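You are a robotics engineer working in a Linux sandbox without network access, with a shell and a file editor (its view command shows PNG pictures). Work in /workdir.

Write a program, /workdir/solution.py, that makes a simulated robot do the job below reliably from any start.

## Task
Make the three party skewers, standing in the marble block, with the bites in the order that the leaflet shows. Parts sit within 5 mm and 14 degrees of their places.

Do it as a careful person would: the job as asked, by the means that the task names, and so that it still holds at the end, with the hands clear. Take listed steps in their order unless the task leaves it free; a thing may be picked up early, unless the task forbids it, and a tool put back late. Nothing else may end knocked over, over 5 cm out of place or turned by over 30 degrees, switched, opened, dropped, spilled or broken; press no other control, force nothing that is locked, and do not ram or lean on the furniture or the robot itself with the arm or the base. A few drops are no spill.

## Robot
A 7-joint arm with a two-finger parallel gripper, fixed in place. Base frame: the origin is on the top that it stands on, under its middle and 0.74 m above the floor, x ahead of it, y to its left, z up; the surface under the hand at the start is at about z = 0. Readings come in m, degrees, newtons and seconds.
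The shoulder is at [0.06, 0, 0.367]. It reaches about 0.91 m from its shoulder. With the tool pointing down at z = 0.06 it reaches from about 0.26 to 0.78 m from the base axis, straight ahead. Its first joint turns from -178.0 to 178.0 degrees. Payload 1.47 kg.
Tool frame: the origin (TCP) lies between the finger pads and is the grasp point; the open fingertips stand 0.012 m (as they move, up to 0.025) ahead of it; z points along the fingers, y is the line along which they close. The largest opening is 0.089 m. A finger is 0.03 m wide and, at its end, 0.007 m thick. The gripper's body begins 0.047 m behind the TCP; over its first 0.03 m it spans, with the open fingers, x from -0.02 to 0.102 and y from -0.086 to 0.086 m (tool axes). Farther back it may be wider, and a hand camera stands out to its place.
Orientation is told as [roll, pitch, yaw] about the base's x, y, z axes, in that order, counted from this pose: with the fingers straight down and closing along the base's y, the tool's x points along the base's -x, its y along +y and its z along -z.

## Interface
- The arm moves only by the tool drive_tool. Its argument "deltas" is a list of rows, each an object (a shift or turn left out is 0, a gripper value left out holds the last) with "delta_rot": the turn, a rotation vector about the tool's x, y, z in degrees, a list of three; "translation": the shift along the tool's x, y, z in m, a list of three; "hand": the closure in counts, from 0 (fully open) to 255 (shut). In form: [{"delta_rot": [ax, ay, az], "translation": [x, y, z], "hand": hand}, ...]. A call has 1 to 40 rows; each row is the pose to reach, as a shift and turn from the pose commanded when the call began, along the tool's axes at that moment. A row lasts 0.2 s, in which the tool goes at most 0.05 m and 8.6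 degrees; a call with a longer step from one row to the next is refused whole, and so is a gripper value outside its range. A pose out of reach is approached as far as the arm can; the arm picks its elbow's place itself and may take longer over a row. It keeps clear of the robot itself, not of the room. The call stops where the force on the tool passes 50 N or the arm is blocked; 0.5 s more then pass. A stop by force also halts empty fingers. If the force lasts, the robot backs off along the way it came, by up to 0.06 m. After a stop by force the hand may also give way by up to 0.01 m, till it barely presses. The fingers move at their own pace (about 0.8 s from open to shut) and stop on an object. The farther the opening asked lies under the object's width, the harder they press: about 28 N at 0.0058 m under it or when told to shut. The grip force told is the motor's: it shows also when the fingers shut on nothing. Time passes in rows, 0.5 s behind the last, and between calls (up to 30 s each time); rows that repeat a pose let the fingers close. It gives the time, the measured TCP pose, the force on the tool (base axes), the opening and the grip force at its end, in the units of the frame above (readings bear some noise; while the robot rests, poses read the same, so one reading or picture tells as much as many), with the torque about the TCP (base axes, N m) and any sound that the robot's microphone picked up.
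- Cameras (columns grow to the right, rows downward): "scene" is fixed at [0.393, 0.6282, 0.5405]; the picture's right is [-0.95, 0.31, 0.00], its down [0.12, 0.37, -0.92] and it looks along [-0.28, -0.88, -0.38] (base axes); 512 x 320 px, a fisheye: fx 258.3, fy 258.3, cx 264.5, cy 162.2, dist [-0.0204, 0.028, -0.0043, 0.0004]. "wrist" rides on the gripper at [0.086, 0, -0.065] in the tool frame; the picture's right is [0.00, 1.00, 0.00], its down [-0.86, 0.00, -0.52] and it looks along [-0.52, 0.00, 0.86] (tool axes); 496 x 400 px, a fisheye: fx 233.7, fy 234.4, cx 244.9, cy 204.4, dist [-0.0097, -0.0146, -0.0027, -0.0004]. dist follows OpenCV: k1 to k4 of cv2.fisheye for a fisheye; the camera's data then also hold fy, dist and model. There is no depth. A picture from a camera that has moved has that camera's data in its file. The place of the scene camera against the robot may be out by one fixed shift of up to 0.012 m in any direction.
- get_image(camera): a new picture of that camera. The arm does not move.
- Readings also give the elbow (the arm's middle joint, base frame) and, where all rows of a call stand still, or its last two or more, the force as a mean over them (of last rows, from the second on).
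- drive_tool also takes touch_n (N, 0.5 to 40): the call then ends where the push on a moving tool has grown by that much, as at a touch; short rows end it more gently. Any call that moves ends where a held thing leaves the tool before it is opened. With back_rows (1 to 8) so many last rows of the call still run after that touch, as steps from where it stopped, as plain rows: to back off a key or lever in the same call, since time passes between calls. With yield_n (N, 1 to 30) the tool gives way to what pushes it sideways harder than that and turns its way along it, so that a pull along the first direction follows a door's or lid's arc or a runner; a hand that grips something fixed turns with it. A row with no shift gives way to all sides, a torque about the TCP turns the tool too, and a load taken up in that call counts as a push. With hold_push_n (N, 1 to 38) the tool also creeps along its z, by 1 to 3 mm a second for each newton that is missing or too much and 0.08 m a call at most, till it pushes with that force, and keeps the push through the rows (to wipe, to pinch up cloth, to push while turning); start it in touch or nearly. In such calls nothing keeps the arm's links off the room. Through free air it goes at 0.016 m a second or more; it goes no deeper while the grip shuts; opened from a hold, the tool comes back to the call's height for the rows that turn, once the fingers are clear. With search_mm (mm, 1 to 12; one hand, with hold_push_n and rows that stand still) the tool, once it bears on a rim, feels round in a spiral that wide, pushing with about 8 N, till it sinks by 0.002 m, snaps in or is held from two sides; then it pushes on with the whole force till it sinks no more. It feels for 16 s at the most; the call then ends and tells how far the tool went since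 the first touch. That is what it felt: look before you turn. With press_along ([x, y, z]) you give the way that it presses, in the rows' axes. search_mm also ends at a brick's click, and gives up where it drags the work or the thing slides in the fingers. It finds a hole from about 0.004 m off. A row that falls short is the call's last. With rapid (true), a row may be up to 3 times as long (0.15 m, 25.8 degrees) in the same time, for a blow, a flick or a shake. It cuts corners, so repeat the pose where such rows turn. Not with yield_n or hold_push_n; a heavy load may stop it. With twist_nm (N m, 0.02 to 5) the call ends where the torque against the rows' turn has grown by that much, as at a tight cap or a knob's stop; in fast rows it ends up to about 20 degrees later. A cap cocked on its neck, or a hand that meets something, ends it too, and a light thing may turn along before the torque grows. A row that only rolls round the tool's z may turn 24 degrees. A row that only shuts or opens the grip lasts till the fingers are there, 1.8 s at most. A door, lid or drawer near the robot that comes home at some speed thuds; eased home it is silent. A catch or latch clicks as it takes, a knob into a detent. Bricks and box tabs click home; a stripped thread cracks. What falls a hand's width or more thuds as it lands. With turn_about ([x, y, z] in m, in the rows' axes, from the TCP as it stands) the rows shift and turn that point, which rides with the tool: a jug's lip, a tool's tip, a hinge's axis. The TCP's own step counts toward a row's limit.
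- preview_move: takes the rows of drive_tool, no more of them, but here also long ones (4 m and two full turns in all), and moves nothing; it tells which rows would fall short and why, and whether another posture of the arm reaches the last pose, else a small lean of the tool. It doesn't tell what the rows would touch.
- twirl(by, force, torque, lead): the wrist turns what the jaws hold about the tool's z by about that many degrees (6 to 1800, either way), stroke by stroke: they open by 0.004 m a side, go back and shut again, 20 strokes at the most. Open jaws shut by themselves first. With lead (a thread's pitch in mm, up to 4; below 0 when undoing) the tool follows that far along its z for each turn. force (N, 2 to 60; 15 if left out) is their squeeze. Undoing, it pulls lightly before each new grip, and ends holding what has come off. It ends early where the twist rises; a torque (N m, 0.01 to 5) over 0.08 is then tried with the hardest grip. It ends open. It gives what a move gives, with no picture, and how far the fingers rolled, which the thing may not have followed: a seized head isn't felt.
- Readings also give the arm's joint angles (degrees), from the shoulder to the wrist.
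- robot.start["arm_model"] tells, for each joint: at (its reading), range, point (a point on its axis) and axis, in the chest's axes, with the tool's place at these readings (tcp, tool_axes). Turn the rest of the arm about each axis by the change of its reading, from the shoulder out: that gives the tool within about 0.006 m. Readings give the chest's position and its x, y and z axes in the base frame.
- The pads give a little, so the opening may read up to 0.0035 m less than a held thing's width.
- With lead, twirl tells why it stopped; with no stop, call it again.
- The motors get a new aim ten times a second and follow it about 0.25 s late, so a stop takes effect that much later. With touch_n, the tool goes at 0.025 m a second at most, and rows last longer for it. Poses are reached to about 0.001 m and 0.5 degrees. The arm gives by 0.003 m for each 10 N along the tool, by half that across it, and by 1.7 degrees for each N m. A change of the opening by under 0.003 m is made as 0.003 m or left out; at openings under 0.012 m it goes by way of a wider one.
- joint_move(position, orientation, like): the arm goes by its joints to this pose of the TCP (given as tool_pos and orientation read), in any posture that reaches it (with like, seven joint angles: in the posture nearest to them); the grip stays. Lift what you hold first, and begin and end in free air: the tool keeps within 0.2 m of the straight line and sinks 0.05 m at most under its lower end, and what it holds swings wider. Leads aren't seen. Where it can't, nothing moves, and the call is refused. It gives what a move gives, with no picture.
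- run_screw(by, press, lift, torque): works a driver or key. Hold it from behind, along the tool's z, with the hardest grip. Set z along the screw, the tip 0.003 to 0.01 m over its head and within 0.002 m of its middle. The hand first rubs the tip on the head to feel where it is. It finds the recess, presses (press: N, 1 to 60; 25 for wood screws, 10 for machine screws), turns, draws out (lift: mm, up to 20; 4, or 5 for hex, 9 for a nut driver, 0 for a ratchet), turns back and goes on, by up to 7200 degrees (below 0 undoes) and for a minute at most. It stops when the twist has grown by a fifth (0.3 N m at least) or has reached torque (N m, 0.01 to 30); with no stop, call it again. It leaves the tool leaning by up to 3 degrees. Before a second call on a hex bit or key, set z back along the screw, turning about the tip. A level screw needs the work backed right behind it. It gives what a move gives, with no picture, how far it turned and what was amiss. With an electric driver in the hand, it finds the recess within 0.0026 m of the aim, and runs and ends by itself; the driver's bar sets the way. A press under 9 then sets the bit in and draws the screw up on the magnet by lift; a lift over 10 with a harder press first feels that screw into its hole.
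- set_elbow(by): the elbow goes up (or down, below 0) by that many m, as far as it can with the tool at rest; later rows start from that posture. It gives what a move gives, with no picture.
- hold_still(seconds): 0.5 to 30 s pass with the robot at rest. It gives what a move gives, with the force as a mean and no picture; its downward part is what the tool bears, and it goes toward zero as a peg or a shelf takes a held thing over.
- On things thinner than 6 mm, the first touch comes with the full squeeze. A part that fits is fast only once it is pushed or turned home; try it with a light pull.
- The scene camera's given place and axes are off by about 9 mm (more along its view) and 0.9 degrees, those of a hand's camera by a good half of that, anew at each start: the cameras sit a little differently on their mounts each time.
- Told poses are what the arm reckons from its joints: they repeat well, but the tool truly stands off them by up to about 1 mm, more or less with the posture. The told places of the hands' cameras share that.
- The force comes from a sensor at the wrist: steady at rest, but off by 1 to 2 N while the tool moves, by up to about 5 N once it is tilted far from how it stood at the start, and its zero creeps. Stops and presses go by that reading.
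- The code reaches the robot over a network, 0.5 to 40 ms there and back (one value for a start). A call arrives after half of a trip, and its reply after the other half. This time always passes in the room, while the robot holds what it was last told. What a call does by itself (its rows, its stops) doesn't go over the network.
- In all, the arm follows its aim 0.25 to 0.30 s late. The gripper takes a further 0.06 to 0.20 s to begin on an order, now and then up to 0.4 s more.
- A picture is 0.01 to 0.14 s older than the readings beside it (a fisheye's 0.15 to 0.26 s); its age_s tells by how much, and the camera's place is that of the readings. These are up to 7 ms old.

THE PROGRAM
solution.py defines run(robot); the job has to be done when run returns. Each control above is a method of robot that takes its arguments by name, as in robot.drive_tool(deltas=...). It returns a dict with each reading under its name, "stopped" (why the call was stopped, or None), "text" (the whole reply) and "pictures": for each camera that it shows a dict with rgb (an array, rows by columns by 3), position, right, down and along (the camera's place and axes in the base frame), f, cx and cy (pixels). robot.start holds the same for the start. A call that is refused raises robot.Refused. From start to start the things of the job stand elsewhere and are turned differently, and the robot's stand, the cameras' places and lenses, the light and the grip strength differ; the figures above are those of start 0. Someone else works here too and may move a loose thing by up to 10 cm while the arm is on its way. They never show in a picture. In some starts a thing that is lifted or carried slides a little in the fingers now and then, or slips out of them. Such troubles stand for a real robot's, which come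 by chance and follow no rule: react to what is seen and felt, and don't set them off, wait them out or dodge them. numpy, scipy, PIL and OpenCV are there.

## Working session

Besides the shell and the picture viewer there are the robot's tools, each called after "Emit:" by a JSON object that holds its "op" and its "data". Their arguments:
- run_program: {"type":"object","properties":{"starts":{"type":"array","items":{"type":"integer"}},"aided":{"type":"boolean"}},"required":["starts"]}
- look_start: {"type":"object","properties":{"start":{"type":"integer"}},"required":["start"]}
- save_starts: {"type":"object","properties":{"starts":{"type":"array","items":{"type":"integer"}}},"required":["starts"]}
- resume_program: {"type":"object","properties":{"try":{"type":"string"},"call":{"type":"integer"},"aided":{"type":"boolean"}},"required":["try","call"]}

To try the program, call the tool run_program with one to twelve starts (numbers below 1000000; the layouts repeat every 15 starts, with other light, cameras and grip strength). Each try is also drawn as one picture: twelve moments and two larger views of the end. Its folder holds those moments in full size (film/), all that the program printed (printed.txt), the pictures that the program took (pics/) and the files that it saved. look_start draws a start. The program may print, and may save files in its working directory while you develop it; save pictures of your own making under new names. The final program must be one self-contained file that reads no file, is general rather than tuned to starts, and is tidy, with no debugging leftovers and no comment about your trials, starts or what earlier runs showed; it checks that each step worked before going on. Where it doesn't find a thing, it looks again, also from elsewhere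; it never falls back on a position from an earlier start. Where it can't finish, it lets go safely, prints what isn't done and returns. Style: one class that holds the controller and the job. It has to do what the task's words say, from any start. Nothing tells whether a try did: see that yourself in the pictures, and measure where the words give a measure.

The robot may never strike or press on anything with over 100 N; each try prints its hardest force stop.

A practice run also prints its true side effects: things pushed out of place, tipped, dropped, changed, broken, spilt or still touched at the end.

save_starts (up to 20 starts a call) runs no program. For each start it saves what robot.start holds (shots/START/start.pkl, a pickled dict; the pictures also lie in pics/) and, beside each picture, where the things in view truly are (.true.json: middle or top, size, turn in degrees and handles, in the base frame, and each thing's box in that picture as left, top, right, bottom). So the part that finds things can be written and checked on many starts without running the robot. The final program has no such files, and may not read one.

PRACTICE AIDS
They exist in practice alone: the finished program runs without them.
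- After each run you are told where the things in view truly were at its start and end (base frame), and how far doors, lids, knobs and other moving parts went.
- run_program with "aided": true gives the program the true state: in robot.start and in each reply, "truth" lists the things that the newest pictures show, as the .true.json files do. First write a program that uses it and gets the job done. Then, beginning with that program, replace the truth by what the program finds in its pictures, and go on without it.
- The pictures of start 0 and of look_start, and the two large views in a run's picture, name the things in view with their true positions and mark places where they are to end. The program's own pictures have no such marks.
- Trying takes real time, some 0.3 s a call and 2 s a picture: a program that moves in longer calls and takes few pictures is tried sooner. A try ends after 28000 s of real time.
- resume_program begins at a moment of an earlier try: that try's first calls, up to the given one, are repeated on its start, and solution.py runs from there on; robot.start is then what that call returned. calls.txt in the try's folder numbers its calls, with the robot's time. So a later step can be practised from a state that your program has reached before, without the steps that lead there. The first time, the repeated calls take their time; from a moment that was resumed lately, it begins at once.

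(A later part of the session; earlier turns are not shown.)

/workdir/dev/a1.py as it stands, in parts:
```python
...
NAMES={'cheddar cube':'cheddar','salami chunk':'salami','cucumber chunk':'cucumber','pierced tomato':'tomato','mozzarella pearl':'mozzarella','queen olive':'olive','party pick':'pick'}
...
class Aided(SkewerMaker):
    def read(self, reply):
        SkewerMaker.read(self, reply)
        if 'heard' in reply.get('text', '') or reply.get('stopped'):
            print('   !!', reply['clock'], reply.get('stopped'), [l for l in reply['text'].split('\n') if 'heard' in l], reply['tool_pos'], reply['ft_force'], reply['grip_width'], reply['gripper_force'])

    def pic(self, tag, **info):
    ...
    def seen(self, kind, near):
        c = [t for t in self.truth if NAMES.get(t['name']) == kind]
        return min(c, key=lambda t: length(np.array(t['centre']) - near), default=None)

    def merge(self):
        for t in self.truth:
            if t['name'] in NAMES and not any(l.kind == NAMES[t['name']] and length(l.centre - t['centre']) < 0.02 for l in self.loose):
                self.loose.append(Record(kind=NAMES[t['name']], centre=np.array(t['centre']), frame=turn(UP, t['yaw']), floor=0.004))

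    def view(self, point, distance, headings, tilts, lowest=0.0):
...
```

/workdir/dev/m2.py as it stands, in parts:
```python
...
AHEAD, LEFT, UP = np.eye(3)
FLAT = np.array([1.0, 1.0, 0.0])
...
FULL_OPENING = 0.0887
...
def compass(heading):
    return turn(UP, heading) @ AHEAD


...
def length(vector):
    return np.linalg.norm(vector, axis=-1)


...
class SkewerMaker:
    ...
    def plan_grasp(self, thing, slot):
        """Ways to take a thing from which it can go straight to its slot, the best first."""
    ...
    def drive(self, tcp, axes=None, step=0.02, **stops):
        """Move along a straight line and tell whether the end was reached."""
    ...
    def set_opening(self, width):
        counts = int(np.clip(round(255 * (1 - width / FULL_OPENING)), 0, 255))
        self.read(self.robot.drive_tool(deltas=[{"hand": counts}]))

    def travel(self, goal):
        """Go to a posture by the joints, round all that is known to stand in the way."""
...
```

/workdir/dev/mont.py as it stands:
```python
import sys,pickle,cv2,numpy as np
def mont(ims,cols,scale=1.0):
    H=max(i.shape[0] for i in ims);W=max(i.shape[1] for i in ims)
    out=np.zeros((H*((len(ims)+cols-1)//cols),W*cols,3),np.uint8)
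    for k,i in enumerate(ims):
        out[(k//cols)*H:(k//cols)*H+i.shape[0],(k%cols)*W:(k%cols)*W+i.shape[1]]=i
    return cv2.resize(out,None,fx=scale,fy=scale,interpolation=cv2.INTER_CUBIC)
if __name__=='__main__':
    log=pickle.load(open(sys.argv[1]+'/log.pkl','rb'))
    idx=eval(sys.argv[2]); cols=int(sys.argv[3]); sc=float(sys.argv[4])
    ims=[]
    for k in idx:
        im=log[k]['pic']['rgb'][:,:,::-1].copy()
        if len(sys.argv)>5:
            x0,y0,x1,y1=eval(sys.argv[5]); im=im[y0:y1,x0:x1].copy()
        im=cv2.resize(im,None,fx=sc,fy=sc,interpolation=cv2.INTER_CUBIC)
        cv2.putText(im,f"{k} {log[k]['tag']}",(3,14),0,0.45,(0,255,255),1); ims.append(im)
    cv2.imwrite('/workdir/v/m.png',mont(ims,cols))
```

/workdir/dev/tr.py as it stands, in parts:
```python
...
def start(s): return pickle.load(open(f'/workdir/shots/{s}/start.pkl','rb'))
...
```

```bash
cd /workdir && python3 - <<'E'
import pickle
log=pickle.load(open('runs/012_start33/log.pkl','rb'))
print([(i,l['tag'],l.get('kind')) for i,l in enumerate(log)])
print(log[0]['truth'][:3])
E
python3 dev/mont.py runs/012_start33 "[0,1,2,3,4,5,6,7,8]" 3 1.0
```

```text
[(0, 'over', None), (1, 'tray', None), (2, 'tray', None), (3, 'leaflet', None), (4, 'cal', None), (5, 'cal', None), (6, 'cal', None), (7, 'cal', None), (8, 'cal', None), (9, 'cal', None), (10, 'pre', 'pick'), (11, 'at', 'pick'), (12, 'grip', 'pick'), (13, 'lift', 'pick'), (14, 'over', 'pick'), (15, 'near', 'pick'), (16, 'down', 'pick'), (17, 'done', 'pick'), (18, 'pre', 'pick'), (19, 'at', 'pick'), (20, 'grip', 'pick'), (21, 'lift', 'pick'), (22, 'over', 'pick'), (23, 'near', 'pick'), (24, 'down', 'pick'), (25, 'done', 'pick'), (26, 'pre', 'pick'), (27, 'at', 'pick'), (28, 'grip', 'pick'), (29, 'lift', 'pick'), (30, 'over', 'pick'),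 (31, 'near', 'pick'), (32, 'down', 'pick'), (33, 'done', 'pick'), (34, 'pre', 'cucumber'), (35, 'at', 'cucumber'), (36, 'grip', 'cucumber'), (37, 'lift', 'cucumber'), (38, 'over', 'cucumber'), (39, 'in', 'cucumber'), (40, 'down', 'cucumber'), (41, 'done', 'cucumber'), (42, 'pre', 'salami'), (43, 'at', 'salami'), (44, 'grip', 'salami'), (45, 'lift', 'salami'), (46, 'over', 'salami'), (47, 'in', 'salami'), (48, 'down', 'salami'), (49, 'done', 'salami'), (50, 'pre', 'cheddar'), (51, 'at', 'cheddar'), (52, 'grip', 'cheddar'), (53, 'lift', 'cheddar'), (54, 'over', 'cheddar'), (55, 'in', 'cheddar'), (56, 'down', 'cheddar'), (57, 'done', 'cheddar'), (58, 'pre', 'mozzarella'), (59, 'at', 'mozzarella'), (60, 'grip', 'mozzarella'), (61, 'lift', 'mozzarella'), (62, 'over', 'mozzarella'), (63, 'in', 'mozzarella'), (64, 'down', 'mozzarella'), (65, 'done', 'mozzarella'), (66, 'pre', 'cheddar'), (67, 'at', 'cheddar'), (68, 'grip', 'cheddar'), (69, 'lift', 'cheddar'), (70, 'over', 'cheddar'), (71, 'in', 'cheddar'), (72, 'down', 'cheddar'), (73, 'done', 'cheddar'), (74, 'pre', 'salami'), (75, 'at', 'salami'), (76, 'grip', 'salami'), (77, 'lift', 'salami'), (78, 'over', 'salami'), (79, 'in', 'salami'), (80, 'down', 'salami'), (81, 'done', 'salami'), (82, 'pre', 'tomato'), (83, 'at', 'tomato'), (84, 'grip', 'tomato'), (85, 'lift', 'tomato'), (86, 'over', 'tomato'), (87, 'in', 'tomato'), (88, 'down', 'tomato'), (89, 'done', 'tomato'), (90, 'pre', 'cucumber'), (91, 'at', 'cucumber'), (92, 'grip', 'cucumber'), (93, 'lift', 'cucumber'), (94, 'over', 'cucumber'), (95, 'in', 'cucumber'), (96, 'down', 'cucumber'), (97, 'done', 'cucumber'), (98, 'pre', 'mozzarella'), (99, 'at', 'mozzarella'), (100, 'grip', 'mozzarella'), (101, 'lift', 'mozzarella'), (102, 'over', 'mozzarella'), (103, 'in', 'mozzarella'),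 (104, 'down', 'mozzarella'), (105, 'done', 'mozzarella'), (106, 'pre', 'olive'), (107, 'at', 'olive'), (108, 'grip', 'olive'), (109, 'lift', 'olive'), (110, 'over', 'olive'), (111, 'in', 'olive'), (112, 'down', 'olive'), (113, 'done', 'olive'), (114, 'pre', 'tomato'), (115, 'at', 'tomato'), (116, 'grip', 'tomato'), (117, 'lift', 'tomato'), (118, 'over', 'tomato'), (119, 'in', 'tomato'), (120, 'down', 'tomato'), (121, 'done', 'tomato'), (122, 'pre', 'olive'), (123, 'pre', 'olive'), (124, 'pre', 'olive'), (125, 'at', 'olive'), (126, 'grip', 'olive'), (127, 'lift', 'olive'), (128, 'setback', 'olive'), (129, 'setback2', 'olive'), (130, 'search', 'olive'), (131, 'pre', 'olive'), (132, 'at', 'olive'), (133, 'grip', 'olive'), (134, 'lift', 'olive'), (135, 'over', 'olive'), (136, 'in', 'olive'), (137, 'down', 'olive'), (138, 'done', 'olive'), (139, 'end', None)]
[{'name': 'marble block', 'centre': [0.439, 0.076, 0.016], 'size': [0.21, 0.075, 0.032], 'yaw': -141.0, 'tilt': 0, 'foot_top_z': [0.0, 0.032]}, {'name': 'party pick', 'centre': [0.74, 0.205, 0.074], 'size': [0.018, 0.018, 0.14], 'yaw': -145.0, 'tilt': 0, 'foot_top_z': [0.004, 0.144]}, {'name': 'cucumber chunk', 'centre': [0.594, 0.31, 0.012], 'size': [0.033, 0.033, 0.016], 'yaw': -145.0, 'tilt': 0, 'foot_top_z': [0.004, 0.02]}]
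```

View /workdir/v/m.png

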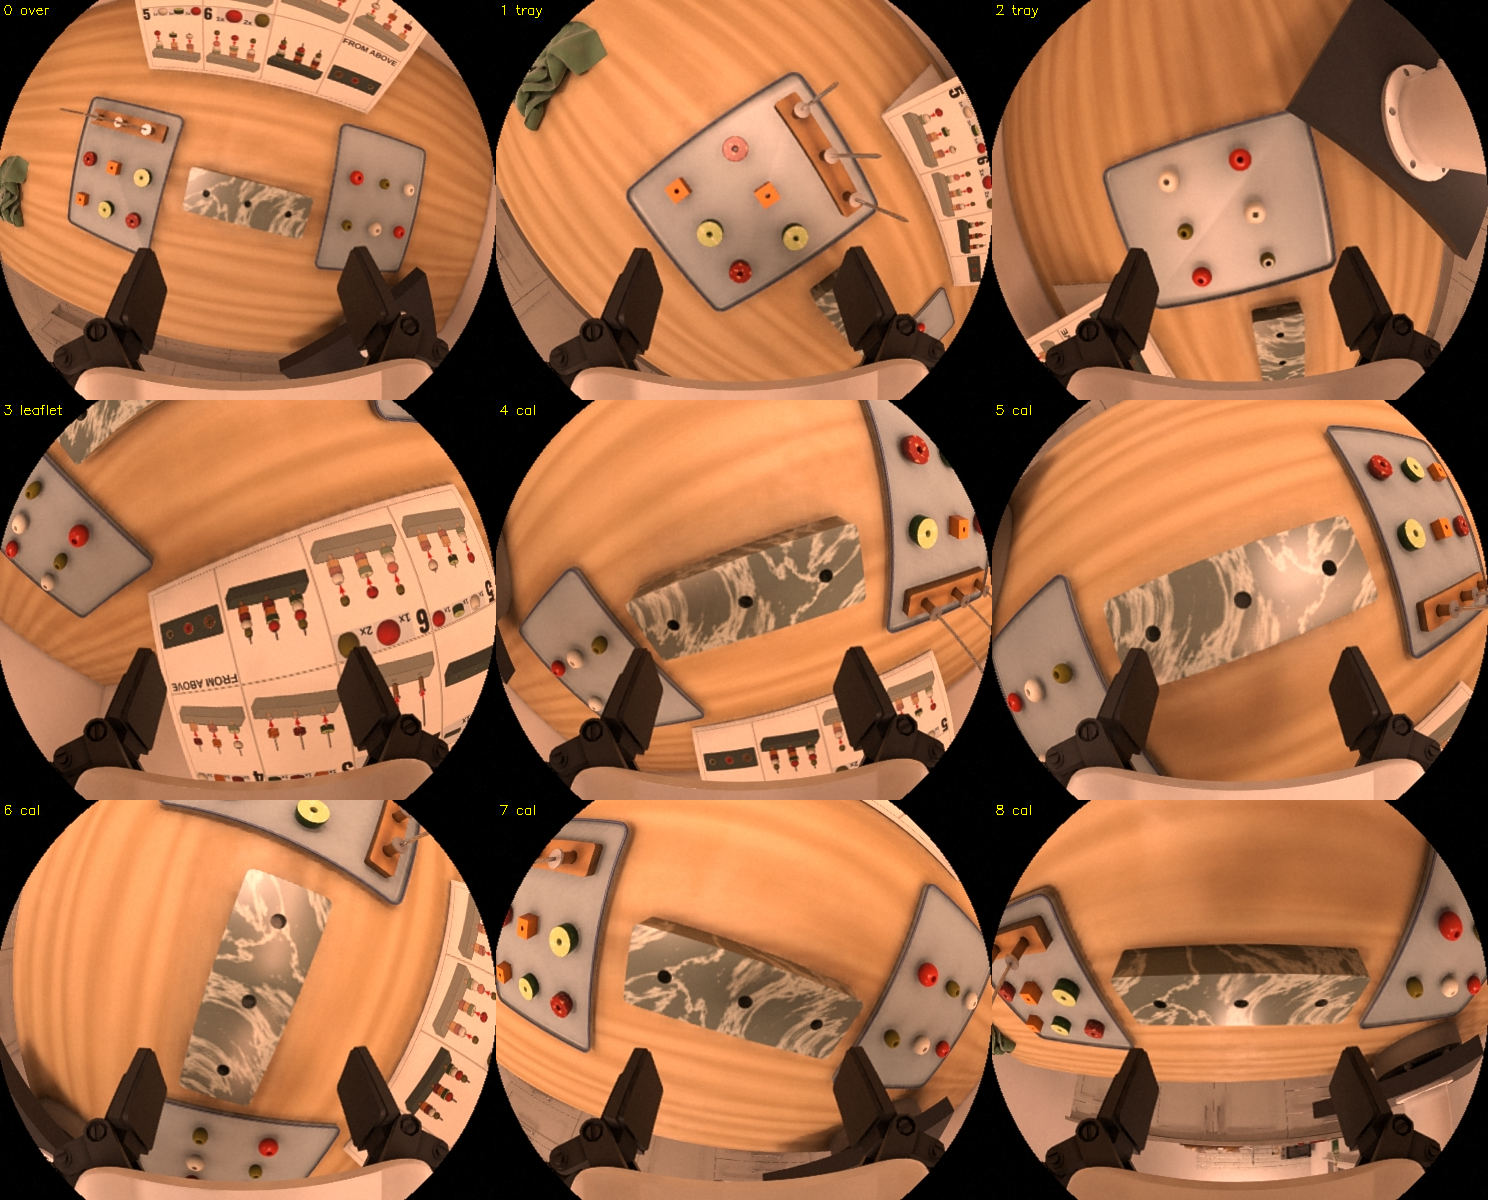

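```bash
cd /workdir && python3 dev/mont.py runs/012_start33 "[10,11,13,14,15,16,34,35,37,38,39,40]" 4 0.9
```

```text
(no output)
```

View /workdir/v/m.png

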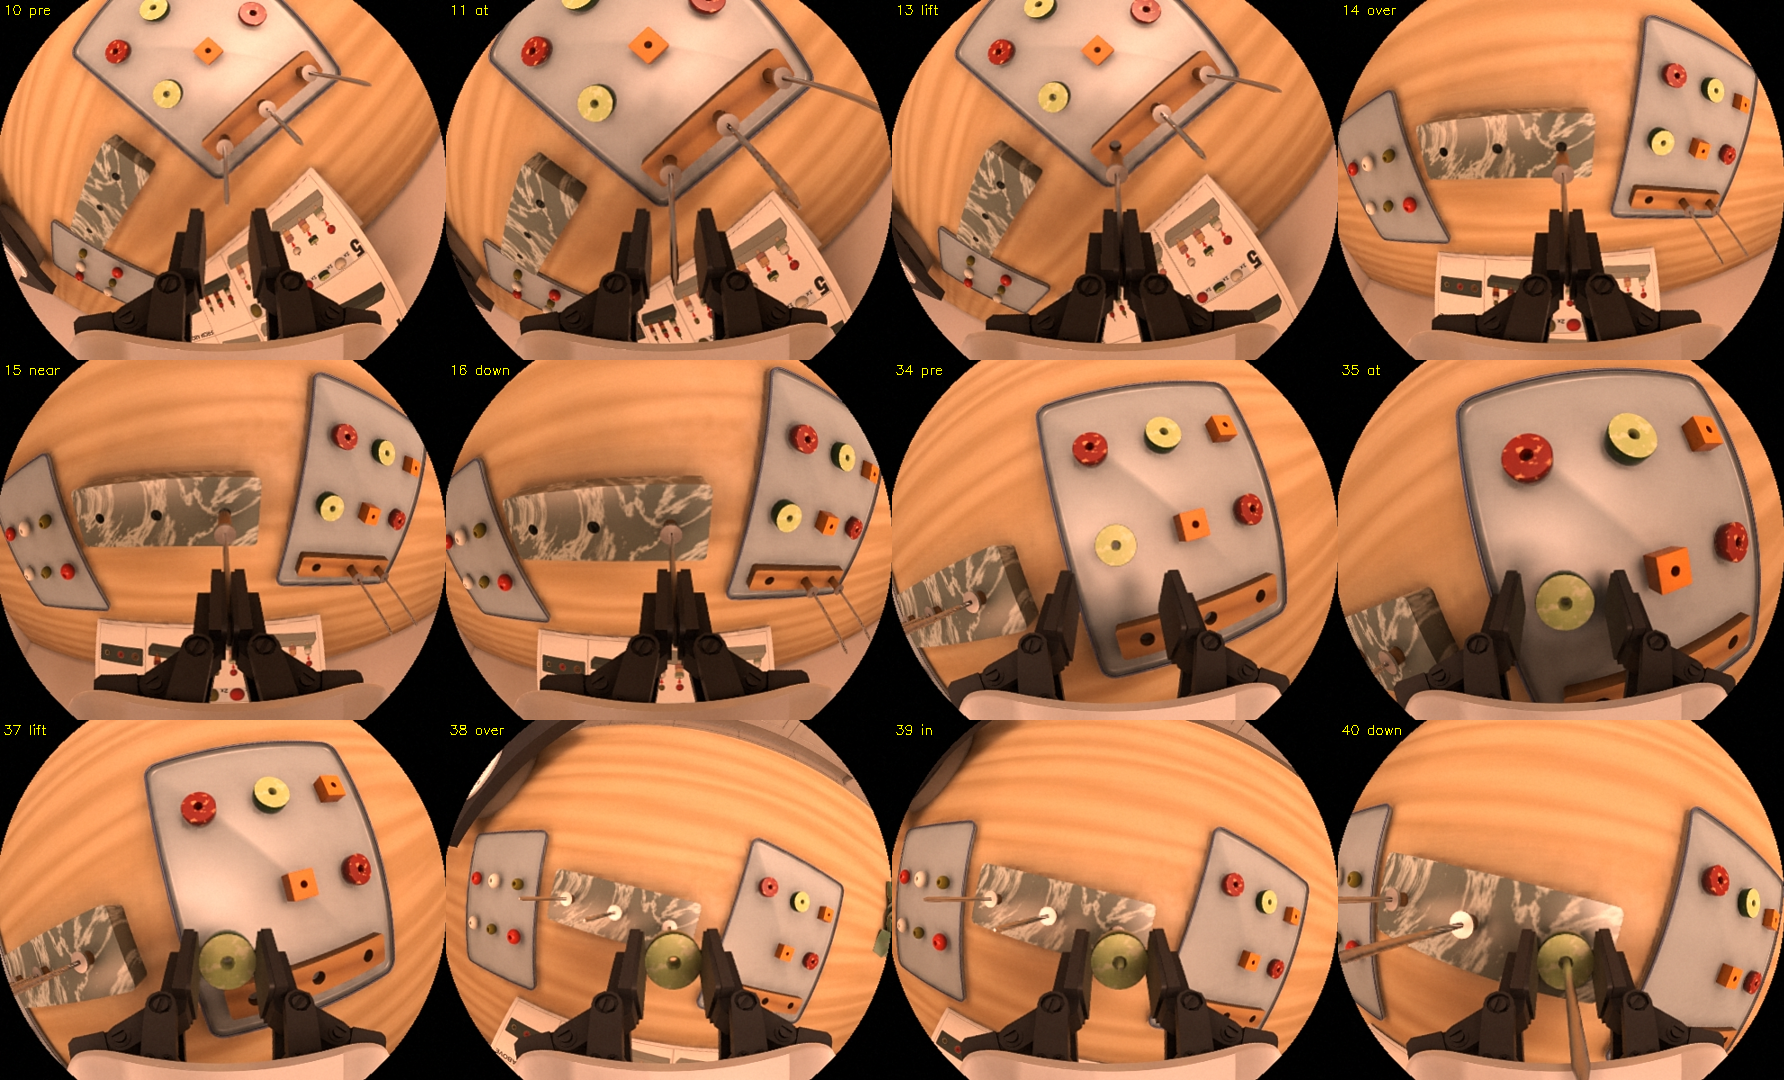

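```bash
cd /workdir && cat > dev/a2.py <<'E'

class Test(Aided):
    def job(self):
        self.log = []
        self.truth = self.robot.start['truth']; self.merge()
        b = [t for t in self.truth if t['name'] == 'marble block'][0]
        self.block = Record(centre=np.array(b['centre']) * FLAT, heading=b['yaw'])
        self.drive(self.aim * FLAT + UP * 0.33)
        self.view(self.block.centre, 0.4, b['yaw'] + np.array([90, -90, 75, -75, 105, -105]), (20,), 0.32); self.pic('over'); self.merge()
        h = np.round(np.median([t['yaw'] for t in self.truth if t['name'] in NAMES]) / 45) * 45
        self.leaflet = Record(foot=self.block.centre + compass(h + 90) * 0.18, heading=h)
        self.skewers = [[], [], []]
        W = dict(salami=0.0273, mozzarella=0.0240, tomato=0.0240, olive=0.0181)
        C = lambda w: int(round(255 * (1 - w / FULL_OPENING)))
        flip = int(self.robot.start['tool_pos'][0] * 1e4) % 2
        res = open('res.txt', 'w')
        for kind in W:
          for method in ('AB', 'BA')[flip]:
            width = W[kind]
            thing = min((t for t in self.loose if t.kind == kind), key=lambda t: length(t.centre - self.block.centre))
            self.loose = [t for t in self.loose if t is not thing]
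            plans = self.plan_grasp(thing, 1)
            if not plans: continue
            plan = plans[0]
            self.set_opening(plan.opening); self.travel(plan.joints)
            goal = thing.centre - plan.axes @ plan.grip
            self.drive(goal + plan.rise * 0.4); self.drive(goal, step=0.006, touch_n=4); self.pic('at')
            if length(self.seen(kind, thing.centre)['centre'] - thing.centre) > 0.003: self.drive(goal + plan.rise); continue
            out = []
            for k in range(8):
                t0 = self.reply['clock']
                if method == 'A': rows = [{'hand': C(width)}]
                else: rows = [{'hand': C(width), 'translation': [0, 0, -0.0003]}, {'translation': [0, 0, -0.0003]}, {'translation': [0, 0, 0]}]
                self.read(self.robot.drive_tool(deltas=rows)); a = (round(self.reply['clock'] - t0, 1), self.opening * 1000, self.reply['gripper_force'])
                self.read(self.robot.hold_still(seconds=0.5)); out.append('%s %.1f %s>%.1f %s' % (a + (self.opening * 1000, self.reply['gripper_force'])))
                self.set_opening(plan.opening)
            print(kind, method, plan.tilt, ' | '.join(out), file=res, flush=True)
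            if not self.drive(goal + plan.rise): self.drive(goal + plan.rise)

def run(robot):
    m = Test(robot)
    try: m.job()
    finally: pickle.dump(m.log, open('log.pkl', 'wb'))
E
cat dev/m2.py dev/a1.py dev/a2.py > solution.py
```

```text
(no output)
```

Emit:
{"op": "run_program", "data": {"starts": [0,3,5,12], "aided": true}}

```text
start 0: the program ran to its end; ended at 307 s after 247 calls; force stops 0; side effects: none; picture: runs/015_start0/film.png
truly, at the start (base frame, m): marble block middle [0.284, 0.358, 0.016], turned -101.0 degrees; party pick middle [0.389, 0.677, 0.074], turned -88.0 degrees; cucumber chunk middle [0.221, 0.612, 0.012], turned -88.0 degrees; mozzarella pearl middle [0.25, 0.082, 0.015], turned -89.0 degrees; pierced tomato middle [0.251, 0.016, 0.016], turned -89.0 degrees; queen olive middle [0.249, 0.148, 0.015], turned -89.0 degrees; party pick middle [0.391, 0.617, 0.074], turned -88.0 degrees; salami chunk middle [0.223, 0.546, 0.012], turned -88.0 degrees; cheddar cube middle [0.219, 0.677, 0.014], turned -88.0 degrees; cucumber chunk middle [0.308, 0.548, 0.012], turned -88.0 degrees; pierced tomato middle [0.339, 0.149, 0.016], turned -89.0 degrees; party pick middle [0.393, 0.557, 0.074], turned -88.0 degrees; cheddar cube middle [0.306, 0.614, 0.014], turned -88.0 degrees; salami chunk middle [0.304, 0.68, 0.012], turned -88.0 degrees; mozzarella pearl middle [0.341, 0.017, 0.015], turned -89.0 degrees; queen olive middle [0.34, 0.083, 0.015], turned -89.0 degrees
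truly, at the end (base frame, m): marble block middle [0.284, 0.358, 0.016], turned -101.0 degrees; cucumber chunk middle [0.221, 0.612, 0.012], turned -88.0 degrees; mozzarella pearl middle [0.248, 0.081, 0.015], turned -96.0 degrees; pierced tomato middle [0.251, 0.016, 0.016], turned -89.0 degrees; queen olive middle [0.249, 0.148, 0.015], turned -90.0 degrees; party pick middle [0.391, 0.617, 0.074], turned -88.0 degrees; salami chunk middle [0.222, 0.546, 0.012], turned -88.0 degrees; cheddar cube middle [0.219, 0.677, 0.014], turned -88.0 degrees; cucumber chunk middle [0.308, 0.548, 0.012], turned -88.0 degrees; pierced tomato middle [0.338, 0.149, 0.016], turned -89.0 degrees; party pick middle [0.393, 0.557, 0.074], turned -88.0 degrees; cheddar cube middle [0.306, 0.614, 0.014], turned -88.0 degrees; mozzarella pearl middle [0.341, 0.017, 0.015], turned -84.0 degrees; queen olive middle [0.34, 0.083, 0.015], turned -89.0 degrees; bite tray middle [0.295, 0.082, 0.006], turned -89.0 degrees; party skewers leaflet middle [0.559, 0.354, 0.133], turned -93.0 degrees
   !! 148.2 stopped in row 1: the held thing left the tool; the commanded pose is now the measured one [] [0.343, 0.0135, 0.0358] [0.3, 0.3, -0.1] 0.0245 0.5
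   !! 239.8 stopped in row 3: the held thing left the tool; the commanded pose is now the measured one [] [0.2526, 0.1488, 0.0357] [-0.1, -0.2, 0.2] 0.0207 1.6

start 3: the program ran to its end; ended at 297 s after 247 calls; force stops 0; side effects: none; picture: runs/015_start3/film.png
truly, at the start (base frame, m): marble block middle [0.439, 0.077, 0.016], turned -141.0 degrees; party pick middle [0.74, 0.205, 0.074], turned -145.0 degrees; cucumber chunk middle [0.594, 0.31, 0.012], turned -145.0 degrees; mozzarella pearl middle [0.249, -0.095, 0.015], turned -134.0 degrees; pierced tomato middle [0.203, -0.142, 0.016], turned -134.0 degrees; queen olive middle [0.295, -0.047, 0.015], turned -134.0 degrees; party pick middle [0.69, 0.171, 0.074], turned -145.0 degrees; salami chunk middle [0.539, 0.273, 0.012], turned -145.0 degrees; cheddar cube middle [0.648, 0.348, 0.014], turned -145.0 degrees; cucumber chunk middle [0.588, 0.203, 0.012], turned -145.0 degrees; pierced tomato middle [0.359, -0.11, 0.016], turned -134.0 degrees; party pick middle [0.641, 0.136, 0.074], turned -145.0 degrees; cheddar cube middle [0.642, 0.24, 0.014], turned -145.0 degrees; salami chunk middle [0.696, 0.278, 0.012], turned -145.0 degrees; mozzarella pearl middle [0.267, -0.205, 0.015], turned -134.0 degrees; queen olive middle [0.313, -0.157, 0.015], turned -134.0 degrees
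truly, at the end (base frame, m): marble block middle [0.439, 0.077, 0.016], turned -141.0 degrees; party pick middle [0.74, 0.205, 0.074], turned -145.0 degrees; cucumber chunk middle [0.594, 0.31, 0.012], turned -145.0 degrees; mozzarella pearl middle [0.248, -0.096, 0.015], turned -140.0 degrees; pierced tomato middle [0.203, -0.141, 0.016], turned -134.0 degrees; queen olive middle [0.295, -0.046, 0.015], turned -140.0 degrees; party pick middle [0.69, 0.171, 0.074], turned -145.0 degrees; salami chunk middle [0.538, 0.275, 0.012], turned -145.0 degrees; cheddar cube middle [0.648, 0.348, 0.014], turned -145.0 degrees; cucumber chunk middle [0.588, 0.203, 0.012], turned -145.0 degrees; pierced tomato middle [0.359, -0.11, 0.016], turned -133.0 degrees; party pick middle [0.641, 0.136, 0.074], turned -145.0 degrees; cheddar cube middle [0.642, 0.24, 0.014], turned -145.0 degrees; salami chunk middle [0.696, 0.279, 0.012], turned -143.0 degrees; mozzarella pearl middle [0.268, -0.205, 0.015], turned -139.0 degrees; queen olive middle [0.314, -0.157, 0.015], turned -133.0 degrees

start 5: the program ran to its end; ended at 321 s after 252 calls; force stops 0; side effects: bite olive0 broken; picture: runs/015_start5/film.png
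truly, at the start (base frame, m): marble block middle [0.471, -0.07, 0.016], turned -44.0 degrees; party pick middle [0.317, 0.216, 0.074], turned -41.0 degrees; cucumber chunk middle [0.249, 0.049, 0.012], turned -41.0 degrees; mozzarella pearl middle [0.636, -0.289, 0.015], turned -42.0 degrees; pierced tomato middle [0.685, -0.333, 0.016], turned -42.0 degrees; queen olive middle [0.587, -0.245, 0.015], turned -42.0 degrees; party pick middle [0.362, 0.177, 0.074], turned -41.0 degrees; salami chunk middle [0.298, 0.006, 0.012], turned -41.0 degrees; cheddar cube middle [0.2, 0.093, 0.014], turned -41.0 degrees; cucumber chunk middle [0.355, 0.069, 0.012], turned -41.0 degrees; pierced tomato middle [0.648, -0.178, 0.016], turned -42.0 degrees; party pick middle [0.407, 0.137, 0.074], turned -41.0 degrees; cheddar cube middle [0.305, 0.113, 0.014], turned -41.0 degrees; salami chunk middle [0.256, 0.157, 0.012], turned -41.0 degrees; mozzarella pearl middle [0.746, -0.266, 0.015], turned -42.0 degrees; queen olive middle [0.697, -0.222, 0.015], turned -42.0 degrees
truly, at the end (base frame, m): marble block middle [0.471, -0.07, 0.016], turned -44.0 degrees; party pick middle [0.317, 0.216, 0.074], turned -41.0 degrees; cucumber chunk middle [0.249, 0.049, 0.012], turned -41.0 degrees; mozzarella pearl middle [0.637, -0.288, 0.015], turned -45.0 degrees; pierced tomato middle [0.685, -0.334, 0.016], turned -39.0 degrees; queen olive middle [0.588, -0.245, 0.015], turned -42.0 degrees; party pick middle [0.362, 0.177, 0.074], turned -41.0 degrees; salami chunk middle [0.299, 0.005, 0.012], turned -41.0 degrees; cheddar cube middle [0.2, 0.093, 0.014], turned -41.0 degrees; cucumber chunk middle [0.355, 0.069, 0.012], turned -41.0 degrees; pierced tomato middle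 [0.648, -0.178, 0.016], turned -43.0 degrees; party pick middle [0.407, 0.137, 0.074], turned -41.0 degrees; cheddar cube middle [0.305, 0.113, 0.014], turned -41.0 degrees; salami chunk middle [0.256, 0.157, 0.012], turned -41.0 degrees; mozzarella pearl middle [0.747, -0.266, 0.015], turned -45.0 degrees; queen olive middle [0.698, -0.22, 0.015], turned -38.0 degrees
   !! 105.3 stopped in row 3: the held thing left the tool; the commanded pose is now the measured one [] [0.6329, -0.2868, 0.0358] [0.7, -0.4, -1.3] 0.03 1.8

start 12: the program ran to its end; ended at 305 s after 250 calls; force stops 0; side effects: none; picture: runs/015_start12/film.png
truly, at the start (base frame, m): marble block middle [0.279, -0.334, 0.016], turned -102.0 degrees; party pick middle [0.401, -0.035, 0.074], turned -90.0 degrees; cucumber chunk middle [0.231, -0.095, 0.012], turned -90.0 degrees; mozzarella pearl middle [0.243, -0.626, 0.015], turned -85.0 degrees; pierced tomato middle [0.248, -0.691, 0.016], turned -85.0 degrees; queen olive middle [0.237, -0.56, 0.015], turned -85.0 degrees; party pick middle [0.401, -0.095, 0.074], turned -90.0 degrees; salami chunk middle [0.231, -0.161, 0.012], turned -90.0 degrees; cheddar cube middle [0.231, -0.029, 0.014], turned -90.0 degrees; cucumber chunk middle [0.316, -0.161, 0.012], turned -90.0 degrees; pierced tomato middle [0.327, -0.552, 0.016], turned -85.0 degrees; party pick middle [0.401, -0.155, 0.074], turned -90.0 degrees; cheddar cube middle [0.316, -0.095, 0.014], turned -90.0 degrees; salami chunk middle [0.316, -0.029, 0.012], turned -90.0 degrees; mozzarella pearl middle [0.338, -0.684, 0.015], turned -85.0 degrees; bite tray middle [0.288, -0.622, 0.006], turned -85.0 degrees
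truly, at the end (base frame, m): marble block middle [0.279, -0.334, 0.016], turned -102.0 degrees; cucumber chunk middle [0.231, -0.095, 0.012], turned -90.0 degrees; mozzarella pearl middle [0.242, -0.627, 0.015], turned -90.0 degrees; pierced tomato middle [0.248, -0.692, 0.016], turned -84.0 degrees; queen olive middle [0.237, -0.56, 0.015], turned -85.0 degrees; party pick middle [0.401, -0.095, 0.074], turned -90.0 degrees; salami chunk middle [0.231, -0.161, 0.012], turned -89.0 degrees; cheddar cube middle [0.231, -0.029, 0.014], turned -90.0 degrees; cucumber chunk middle [0.316, -0.161, 0.012], turned -90.0 degrees; pierced tomato middle [0.327, -0.552, 0.016], turned -86.0 degrees; party pick middle [0.401, -0.155, 0.074], turned -90.0 degrees; cheddar cube middle [0.316, -0.095, 0.014], turned -90.0 degrees; salami chunk middle [0.316, -0.029, 0.012], turned -89.0 degrees; mozzarella pearl middle [0.338, -0.684, 0.015], turned -87.0 degrees; queen olive middle [0.333, -0.618, 0.015], turned -83.0 degrees; bite tray middle [0.288, -0.622, 0.006], turned -85.0 degrees
```

```bash
cd /workdir && cat runs/015_start*/res.txt | sort -s -k1,2
```

```text
mozzarella A 30 1.0 25.2 4.8>25.2 5.0 | 1.2 25.7 3.5>25.7 3.6 | 1.1 25.2 4.4>25.2 14.7 | 2.0 32.5 0.1>24.8 1.8 | 0.9 24.8 0.8>24.8 1.5 | 1.2 24.8 1.0>24.8 1.7 | 1.7 24.5 0.5>24.5 0.9 | 1.2 24.8 0.6>24.8 0.2
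mozzarella A 30 1.4 25.2 4.7>25.2 4.8 | 1.2 25.6 3.9>25.6 3.7 | 0.9 25.6 2.9>25.6 3.3 | 1.2 25.6 2.9>25.6 2.5 | 1.5 24.8 16.2>27.9 1.2 | 1.1 23.7 0.0>23.7 0.0 | 1.2 23.7 0.0>23.7 0.0 | 1.2 23.7 0.0>23.7 0.0
mozzarella A 30 1.2 25.2 3.2>25.2 3.2 | 1.2 25.2 2.8>25.2 3.3 | 1.2 25.6 2.3>25.6 3.0 | 1.2 25.6 2.9>25.6 2.4 | 1.2 25.6 2.7>25.6 2.3 | 1.1 25.6 2.7>25.6 3.2 | 1.2 25.2 3.1>25.2 2.6 | 0.9 25.2 2.1>25.2 1.9
mozzarella A 30 1.3 25.5 3.3>25.5 2.8 | 1.9 25.2 3.9>25.2 4.4 | 1.0 25.5 3.3>25.5 3.3 | 1.2 25.5 2.6>25.5 3.1 | 1.9 25.2 2.1>25.2 3.3 | 1.2 25.5 3.0>25.5 2.4 | 1.2 25.2 3.1>25.2 2.6 | 1.2 25.2 2.2>25.2 2.8
mozzarella B -30 2.6 25.2 5.2>25.2 5.5 | 1.6 25.7 4.3>25.7 3.6 | 1.6 25.2 5.2>25.2 5.2 | 1.5 25.7 4.0>25.7 3.8 | 1.8 25.2 5.6>25.2 5.1 | 1.3 25.7 3.5>25.7 3.5 | 2.5 33.2 0.2>24.0 0.0 | 1.6 24.0 0.0>24.0 0.0
mozzarella B 30 1.6 25.6 3.0>25.6 3.7 | 1.6 25.6 2.6>25.6 3.2 | 1.6 25.6 2.1>25.6 2.5 | 1.8 25.6 3.0>25.6 3.1 | 1.5 25.6 2.9>25.6 3.1 | 1.6 25.6 3.1>25.6 2.7 | 1.3 25.2 2.9>25.2 2.2 | 1.6 25.2 2.8>25.2 2.5
mozzarella B -30 2.1 25.2 4.2>25.2 4.3 | 1.6 25.6 3.7>25.6 3.4 | 1.6 25.6 2.8>25.6 2.7 | 1.6 25.6 3.0>25.6 2.7 | 1.4 25.6 3.0>25.6 3.1 | 1.4 25.6 2.6>25.6 3.2 | 1.6 25.2 1.5>25.2 1.7 | 1.3 24.8 2.4>24.8 2.1
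mozzarella B 30 2.3 30.0 1.8>24.0 0.8 | 1.6 24.0 0.2>24.0 0.7 | 1.4 24.0 0.1>24.0 0.0 | 1.4 24.0 0.0>24.0 0.1 | 1.6 24.0 0.1>24.0 0.1 | 1.7 24.0 0.0>24.0 0.1 | 1.6 24.0 0.0>24.0 0.0 | 1.4 24.0 0.0>24.0 0.0
olive A 30 1.4 20.1 5.0>20.1 5.4 | 1.3 20.1 5.4>20.1 5.3 | 1.4 20.1 5.6>20.1 6.0 | 1.3 20.1 6.6>20.1 5.9 | 1.2 20.1 6.2>20.1 6.3 | 1.1 20.1 6.2>20.1 5.9 | 1.2 20.1 5.6>20.1 5.1 | 1.9 20.1 5.5>20.1 4.8
olive A 30 1.2 19.6 4.4>19.6 4.7 | 1.1 20.0 3.5>20.0 3.3 | 1.2 19.6 5.0>19.6 5.1 | 1.2 20.0 3.5>20.0 3.5 | 1.0 19.6 5.6>19.6 5.7 | 1.6 20.0 3.6>20.0 3.5 | 0.9 20.0 4.1>20.0 5.1 | 1.2 20.0 3.6>20.0 3.6
olive A 30 1.2 19.2 2.9>19.2 3.1 | 1.2 19.2 2.8>19.2 2.9 | 1.1 19.6 2.4>19.6 2.5 | 1.2 19.6 2.9>19.6 2.7 | 1.2 19.6 2.7>19.6 2.7 | 1.2 19.6 3.4>19.6 2.8 | 1.2 19.2 2.3>19.2 2.9 | 1.2 19.2 2.7>19.2 2.8
olive A 30 2.0 27.3 0.4>18.3 0.0 | 1.2 18.3 0.0>18.3 0.0 | 1.2 18.3 0.1>18.3 0.0 | 1.3 18.3 0.0>18.3 0.0 | 1.2 18.3 0.0>18.3 0.1 | 1.2 18.3 0.1>18.3 0.1 | 1.0 18.3 0.1>18.3 0.1 | 1.2 18.3 0.1>18.3 0.1
olive B -30 2.0 20.7 1.6>18.4 0.0 | 1.4 18.4 0.1>18.4 0.0 | 1.6 18.4 0.0>18.4 0.0 | 1.4 18.4 0.0>18.4 0.0 | 1.6 18.4 0.1>18.4 0.1 | 1.5 18.4 0.0>18.4 0.1 | 1.6 18.4 0.0>18.4 0.1 | 1.5 18.4 0.0>18.4 0.0
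olive B 30 2.4 19.2 3.1>19.2 2.9 | 1.6 19.2 3.3>19.2 2.8 | 1.6 19.2 2.8>19.2 2.6 | 1.6 19.2 3.9>19.2 3.6 | 1.3 19.2 2.8>19.2 2.8 | 1.6 19.2 2.6>19.2 2.8 | 1.5 19.2 2.2>19.2 3.2 | 1.6 19.2 2.7>19.2 3.1
olive B -30 1.6 19.2 3.2>19.2 3.3 | 1.3 19.2 2.6>19.2 2.2 | 1.6 19.2 3.3>19.2 3.0 | 1.6 19.2 2.9>19.2 2.9 | 1.6 19.2 2.7>19.2 2.5 | 1.6 19.2 2.8>19.2 2.3 | 1.4 19.2 2.7>19.2 2.2 | 1.6 18.8 2.2>18.8 2.1
olive B 30 1.6 19.5 5.4>19.5 4.9 | 1.5 20.1 3.9>20.1 4.1 | 1.6 20.1 5.0>20.1 5.2 | 1.6 20.1 3.5>20.1 3.3 | 1.6 20.1 5.2>20.1 4.7 | 1.6 20.1 3.5>20.1 3.5 | 1.8 19.5 4.6>19.5 5.5 | 2.0 20.1 3.7>20.1 3.7
salami A 30 1.4 28.7 7.9>28.7 8.0 | 1.3 28.7 7.7>28.7 7.8 | 1.2 28.7 7.7>28.7 7.6 | 1.3 28.7 7.7>28.7 8.0 | 1.4 28.7 7.8>28.7 7.2 | 1.3 28.7 8.0>28.7 7.2 | 1.4 28.7 7.8>28.7 8.1 | 1.3 28.7 8.3>28.7 7.5
salami A -30 1.2 28.9 3.9>28.9 3.6 | 1.7 28.9 5.4>28.9 5.6 | 1.9 28.9 5.6>28.9 5.4 | 1.8 28.9 5.7>28.9 6.2 | 2.0 28.9 5.5>28.9 6.3 | 2.0 28.9 6.3>28.9 5.6 | 1.0 28.9 10.5>28.9 6.0 | 1.9 28.9 5.6>28.9 6.0
salami A 30 1.7 28.8 3.8>28.8 3.2 | 1.2 28.8 2.8>28.8 2.8 | 0.9 28.8 2.7>28.8 2.9 | 1.2 28.8 2.5>28.8 2.5 | 1.1 28.8 2.4>28.8 2.8 | 1.2 28.8 3.0>28.8 2.7 | 1.2 28.8 2.8>28.8 2.7 | 0.9 28.8 3.2>28.8 2.8
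salami A -30 1.7 28.8 5.2>28.8 5.8 | 1.8 28.8 5.7>28.8 5.2 | 1.7 28.8 5.7>28.8 5.2 | 2.0 28.8 5.5>28.8 5.5 | 2.0 28.8 5.3>28.8 5.7 | 2.0 28.8 5.5>28.8 5.1 | 2.0 28.8 5.1>28.8 5.1 | 1.6 28.8 5.6>28.8 5.0
salami B 30 1.4 28.7 7.8>28.7 7.8 | 1.8 28.7 7.6>28.7 7.5 | 1.7 28.7 7.6>28.7 8.2 | 1.8 28.7 7.4>28.7 7.3 | 1.3 28.7 7.7>28.7 7.7 | 1.8 28.7 7.6>28.7 8.3 | 1.7 28.7 7.4>28.7 7.6 | 1.8 28.7 7.1>28.7 7.7
salami B -30 1.8 28.9 5.4>28.9 5.9 | 2.3 28.9 5.8>28.9 5.8 | 1.8 28.9 6.1>28.9 5.7 | 1.7 28.9 5.3>28.9 5.9 | 1.8 28.9 6.0>28.9 5.7 | 2.2 28.9 5.4>28.9 6.3 | 2.2 28.9 6.0>28.9 5.5 | 2.1 28.9 5.3>28.9 5.6
salami B 30 1.6 30.0 6.6>30.0 6.5 | 1.5 30.0 5.6>30.0 5.7 | 1.6 30.0 5.9>30.0 5.7 | 1.6 30.0 5.4>30.0 5.4 | 1.6 30.0 5.6>30.0 5.0 | 1.4 30.0 5.3>30.0 5.3 | 1.6 30.0 4.8>30.0 5.5 | 1.6 30.0 5.4>30.0 5.1
salami B -30 1.7 28.8 4.5>28.8 3.7 | 1.6 28.8 5.2>28.8 5.1 | 1.5 28.8 5.1>28.8 5.1 | 1.8 28.8 7.1>28.8 7.8 | 2.0 28.8 5.7>28.8 5.7 | 1.9 28.8 5.5>28.8 5.4 | 2.2 28.8 5.3>28.8 5.3 | 2.4 28.8 5.2>28.8 6.1
tomato A -30 1.2 26.0 7.0>26.0 6.7 | 1.4 26.0 6.3>26.0 6.7 | 1.7 26.0 6.1>26.0 6.0 | 1.4 26.0 6.3>26.0 6.3 | 1.9 26.0 6.2>26.0 6.2 | 1.9 26.0 6.6>26.0 6.1 | 1.7 26.0 6.2>26.0 6.4 | 1.4 26.0 6.5>26.0 6.3
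tomato A 30 1.2 25.6 3.3>25.6 3.6 | 1.1 25.6 3.1>25.6 3.3 | 1.7 24.8 0.8>25.2 3.2 | 1.2 25.2 2.5>25.2 2.7 | 1.2 25.2 2.7>25.2 3.5 | 0.9 25.2 3.0>25.2 3.1 | 1.2 25.2 3.1>25.2 2.7 | 1.1 25.2 2.8>25.2 2.5
tomato A -30 1.2 26.5 4.4>26.5 4.1 | 1.2 26.5 5.2>26.5 4.7 | 1.1 26.0 5.2>26.0 5.9 | 1.2 26.5 4.2>26.5 4.0 | 1.1 26.5 4.9>26.5 5.1 | 1.2 26.0 5.4>26.0 5.6 | 1.1 26.5 3.0>26.5 3.9 | 1.2 26.5 4.7>26.5 5.2
tomato A 30 1.9 25.5 3.8>25.5 3.9 | 1.2 25.5 3.4>25.5 2.9 | 1.2 25.5 3.5>25.5 3.2 | 1.7 25.5 3.2>25.5 3.5 | 1.2 25.5 2.4>25.5 2.9 | 1.0 25.5 2.4>25.5 3.3 | 1.8 23.7 22.0>24.9 0.9 | 1.2 24.3 1.7>24.3 1.7
tomato B 30 1.6 26.0 6.5>26.0 6.4 | 1.9 26.0 6.4>26.0 6.4 | 1.7 26.0 5.7>26.0 6.0 | 1.8 26.0 6.1>26.0 6.0 | 1.8 26.0 6.1>26.0 6.1 | 1.6 26.0 6.1>26.0 5.6 | 1.9 26.0 5.8>26.0 5.8 | 1.8 26.0 5.9>26.0 6.1
tomato B 30 1.6 25.6 3.5>25.6 3.2 | 1.6 25.6 3.4>25.6 3.3 | 2.4 25.6 5.0>25.6 4.4 | 1.6 25.6 3.0>25.6 3.8 | 1.5 25.6 2.9>25.6 3.6 | 2.1 25.2 2.7>24.8 3.1 | 1.6 24.8 2.7>24.8 2.4 | 1.3 24.8 2.8>24.8 2.7
tomato B 30 1.6 25.6 3.2>25.6 3.0 | 1.5 25.6 3.2>25.6 3.3 | 1.6 25.6 2.3>25.6 3.2 | 1.5 25.6 2.8>25.6 3.0 | 1.6 25.6 3.0>25.6 2.8 | 1.5 25.6 2.9>25.6 3.1 | 1.6 25.6 2.9>25.6 2.5 | 1.6 25.6 2.4>25.6 2.8
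tomato B 30 1.6 25.5 3.0>25.5 3.1 | 2.3 25.5 3.4>25.5 3.9 | 1.6 25.5 3.0>25.5 3.1 | 1.6 25.5 2.7>25.5 2.7 | 2.0 25.2 3.6>25.2 4.3 | 1.6 25.5 3.3>25.5 3.1 | 1.6 25.5 3.7>25.5 2.7 | 1.6 25.5 2.7>25.5 2.8
```

```bash
cd /workdir && cat runs/015_start5/res.txt | grep olive; cat > dev/a2.py <<'E'

class Test(Aided):
    def job(self):
        self.log = []
        self.truth = self.robot.start['truth']; self.merge()
        b = [t for t in self.truth if t['name'] == 'marble block'][0]
        self.block = Record(centre=np.array(b['centre']) * FLAT, heading=b['yaw'])
        self.drive(self.aim * FLAT + UP * 0.33)
        self.view(self.block.centre, 0.4, b['yaw'] + np.array([90, -90, 75, -75, 105, -105]), (20,), 0.32); self.pic('over'); self.merge()
        h = np.round(np.median([t['yaw'] for t in self.truth if t['name'] in NAMES]) / 45) * 45
        self.leaflet = Record(foot=self.block.centre + compass(h + 90) * 0.18, heading=h)
        self.skewers = [[], [], []]
        C = lambda w: int(round(255 * (1 - w / FULL_OPENING)))
        res = open('res.txt', 'w')
        r = self.robot.preview_move(deltas=[{'translation': [0, 0, 0.001]}]); print(list(r.keys()), r['text'], file=res)
        print(self.robot.drive_tool(deltas=[{'hand': C(0.04)}])['text'], file=res)
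        # empty fingers: small changes
        for w in (0.030, 0.029, 0.028, 0.026, 0.0245, 0.0255, 0.0275, 0.024, 0.022, 0.020):
            t0 = self.reply['clock']; self.set_opening(w); a = (w * 1000, self.reply['clock'] - t0, self.opening * 1000); self.read(self.robot.hold_still(seconds=0.5))
            print('empty %.1f: %.1f s %.1f' % a, '> %.1f' % (self.opening * 1000), file=res)
        W = dict(mozzarella=0.0240, tomato=0.0240, olive=0.0181)
        rng = np.random.default_rng(int(self.robot.start['tool_pos'][0] * 1e4))
        for kind in W:
          for deeper in rng.permutation([0.0007, 0.0014]):
            width = W[kind] - deeper
            thing = min((t for t in self.loose if t.kind == kind), key=lambda t: length(t.centre - self.block.centre))
            self.loose = [t for t in self.loose if t is not thing]
            plans = self.plan_grasp(thing, 1)
            if not plans: continue
            plan = plans[0]
            self.set_opening(plan.opening); self.travel(plan.joints)
            goal = thing.centre - plan.axes @ plan.grip - UP * 0.001
            self.drive(goal + plan.rise * 0.4); self.drive(goal, step=0.006, touch_n=4); self.pic('at')
            if length(self.seen(kind, thing.centre)['centre'] - thing.centre) > 0.003: self.drive(goal + plan.rise); continue
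            out = []
            for k in range(12):
                t0 = self.reply['clock']
                self.set_opening(width); a = (round(self.reply['clock'] - t0, 1), self.opening * 1000, self.reply['gripper_force'])
                self.read(self.robot.hold_still(seconds=0.5)); out.append('%s %.1f %s>%.1f %s' % (a + (self.opening * 1000, self.reply['gripper_force'])))
                self.set_opening(plan.opening)
                self.drive(goal + plan.axes[:, 1] * 0.0006 * (-1) ** k)
            print(kind, '%.1f' % (width * 1000), plan.tilt, ' | '.join(out), file=res, flush=True)
            if not self.drive(goal + plan.rise): self.drive(goal + plan.rise)

def run(robot):
    m = Test(robot)
    try: m.job()
    finally: pickle.dump(m.log, open('log.pkl', 'wb'))
E
cat dev/m2.py dev/a1.py dev/a2.py > solution.py
```

```text
olive B 30 1.6 19.5 5.4>19.5 4.9 | 1.5 20.1 3.9>20.1 4.1 | 1.6 20.1 5.0>20.1 5.2 | 1.6 20.1 3.5>20.1 3.3 | 1.6 20.1 5.2>20.1 4.7 | 1.6 20.1 3.5>20.1 3.5 | 1.8 19.5 4.6>19.5 5.5 | 2.0 20.1 3.7>20.1 3.7
olive A 30 2.0 27.3 0.4>18.3 0.0 | 1.2 18.3 0.0>18.3 0.0 | 1.2 18.3 0.1>18.3 0.0 | 1.3 18.3 0.0>18.3 0.0 | 1.2 18.3 0.0>18.3 0.1 | 1.2 18.3 0.1>18.3 0.1 | 1.0 18.3 0.1>18.3 0.1 | 1.2 18.3 0.1>18.3 0.1
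```

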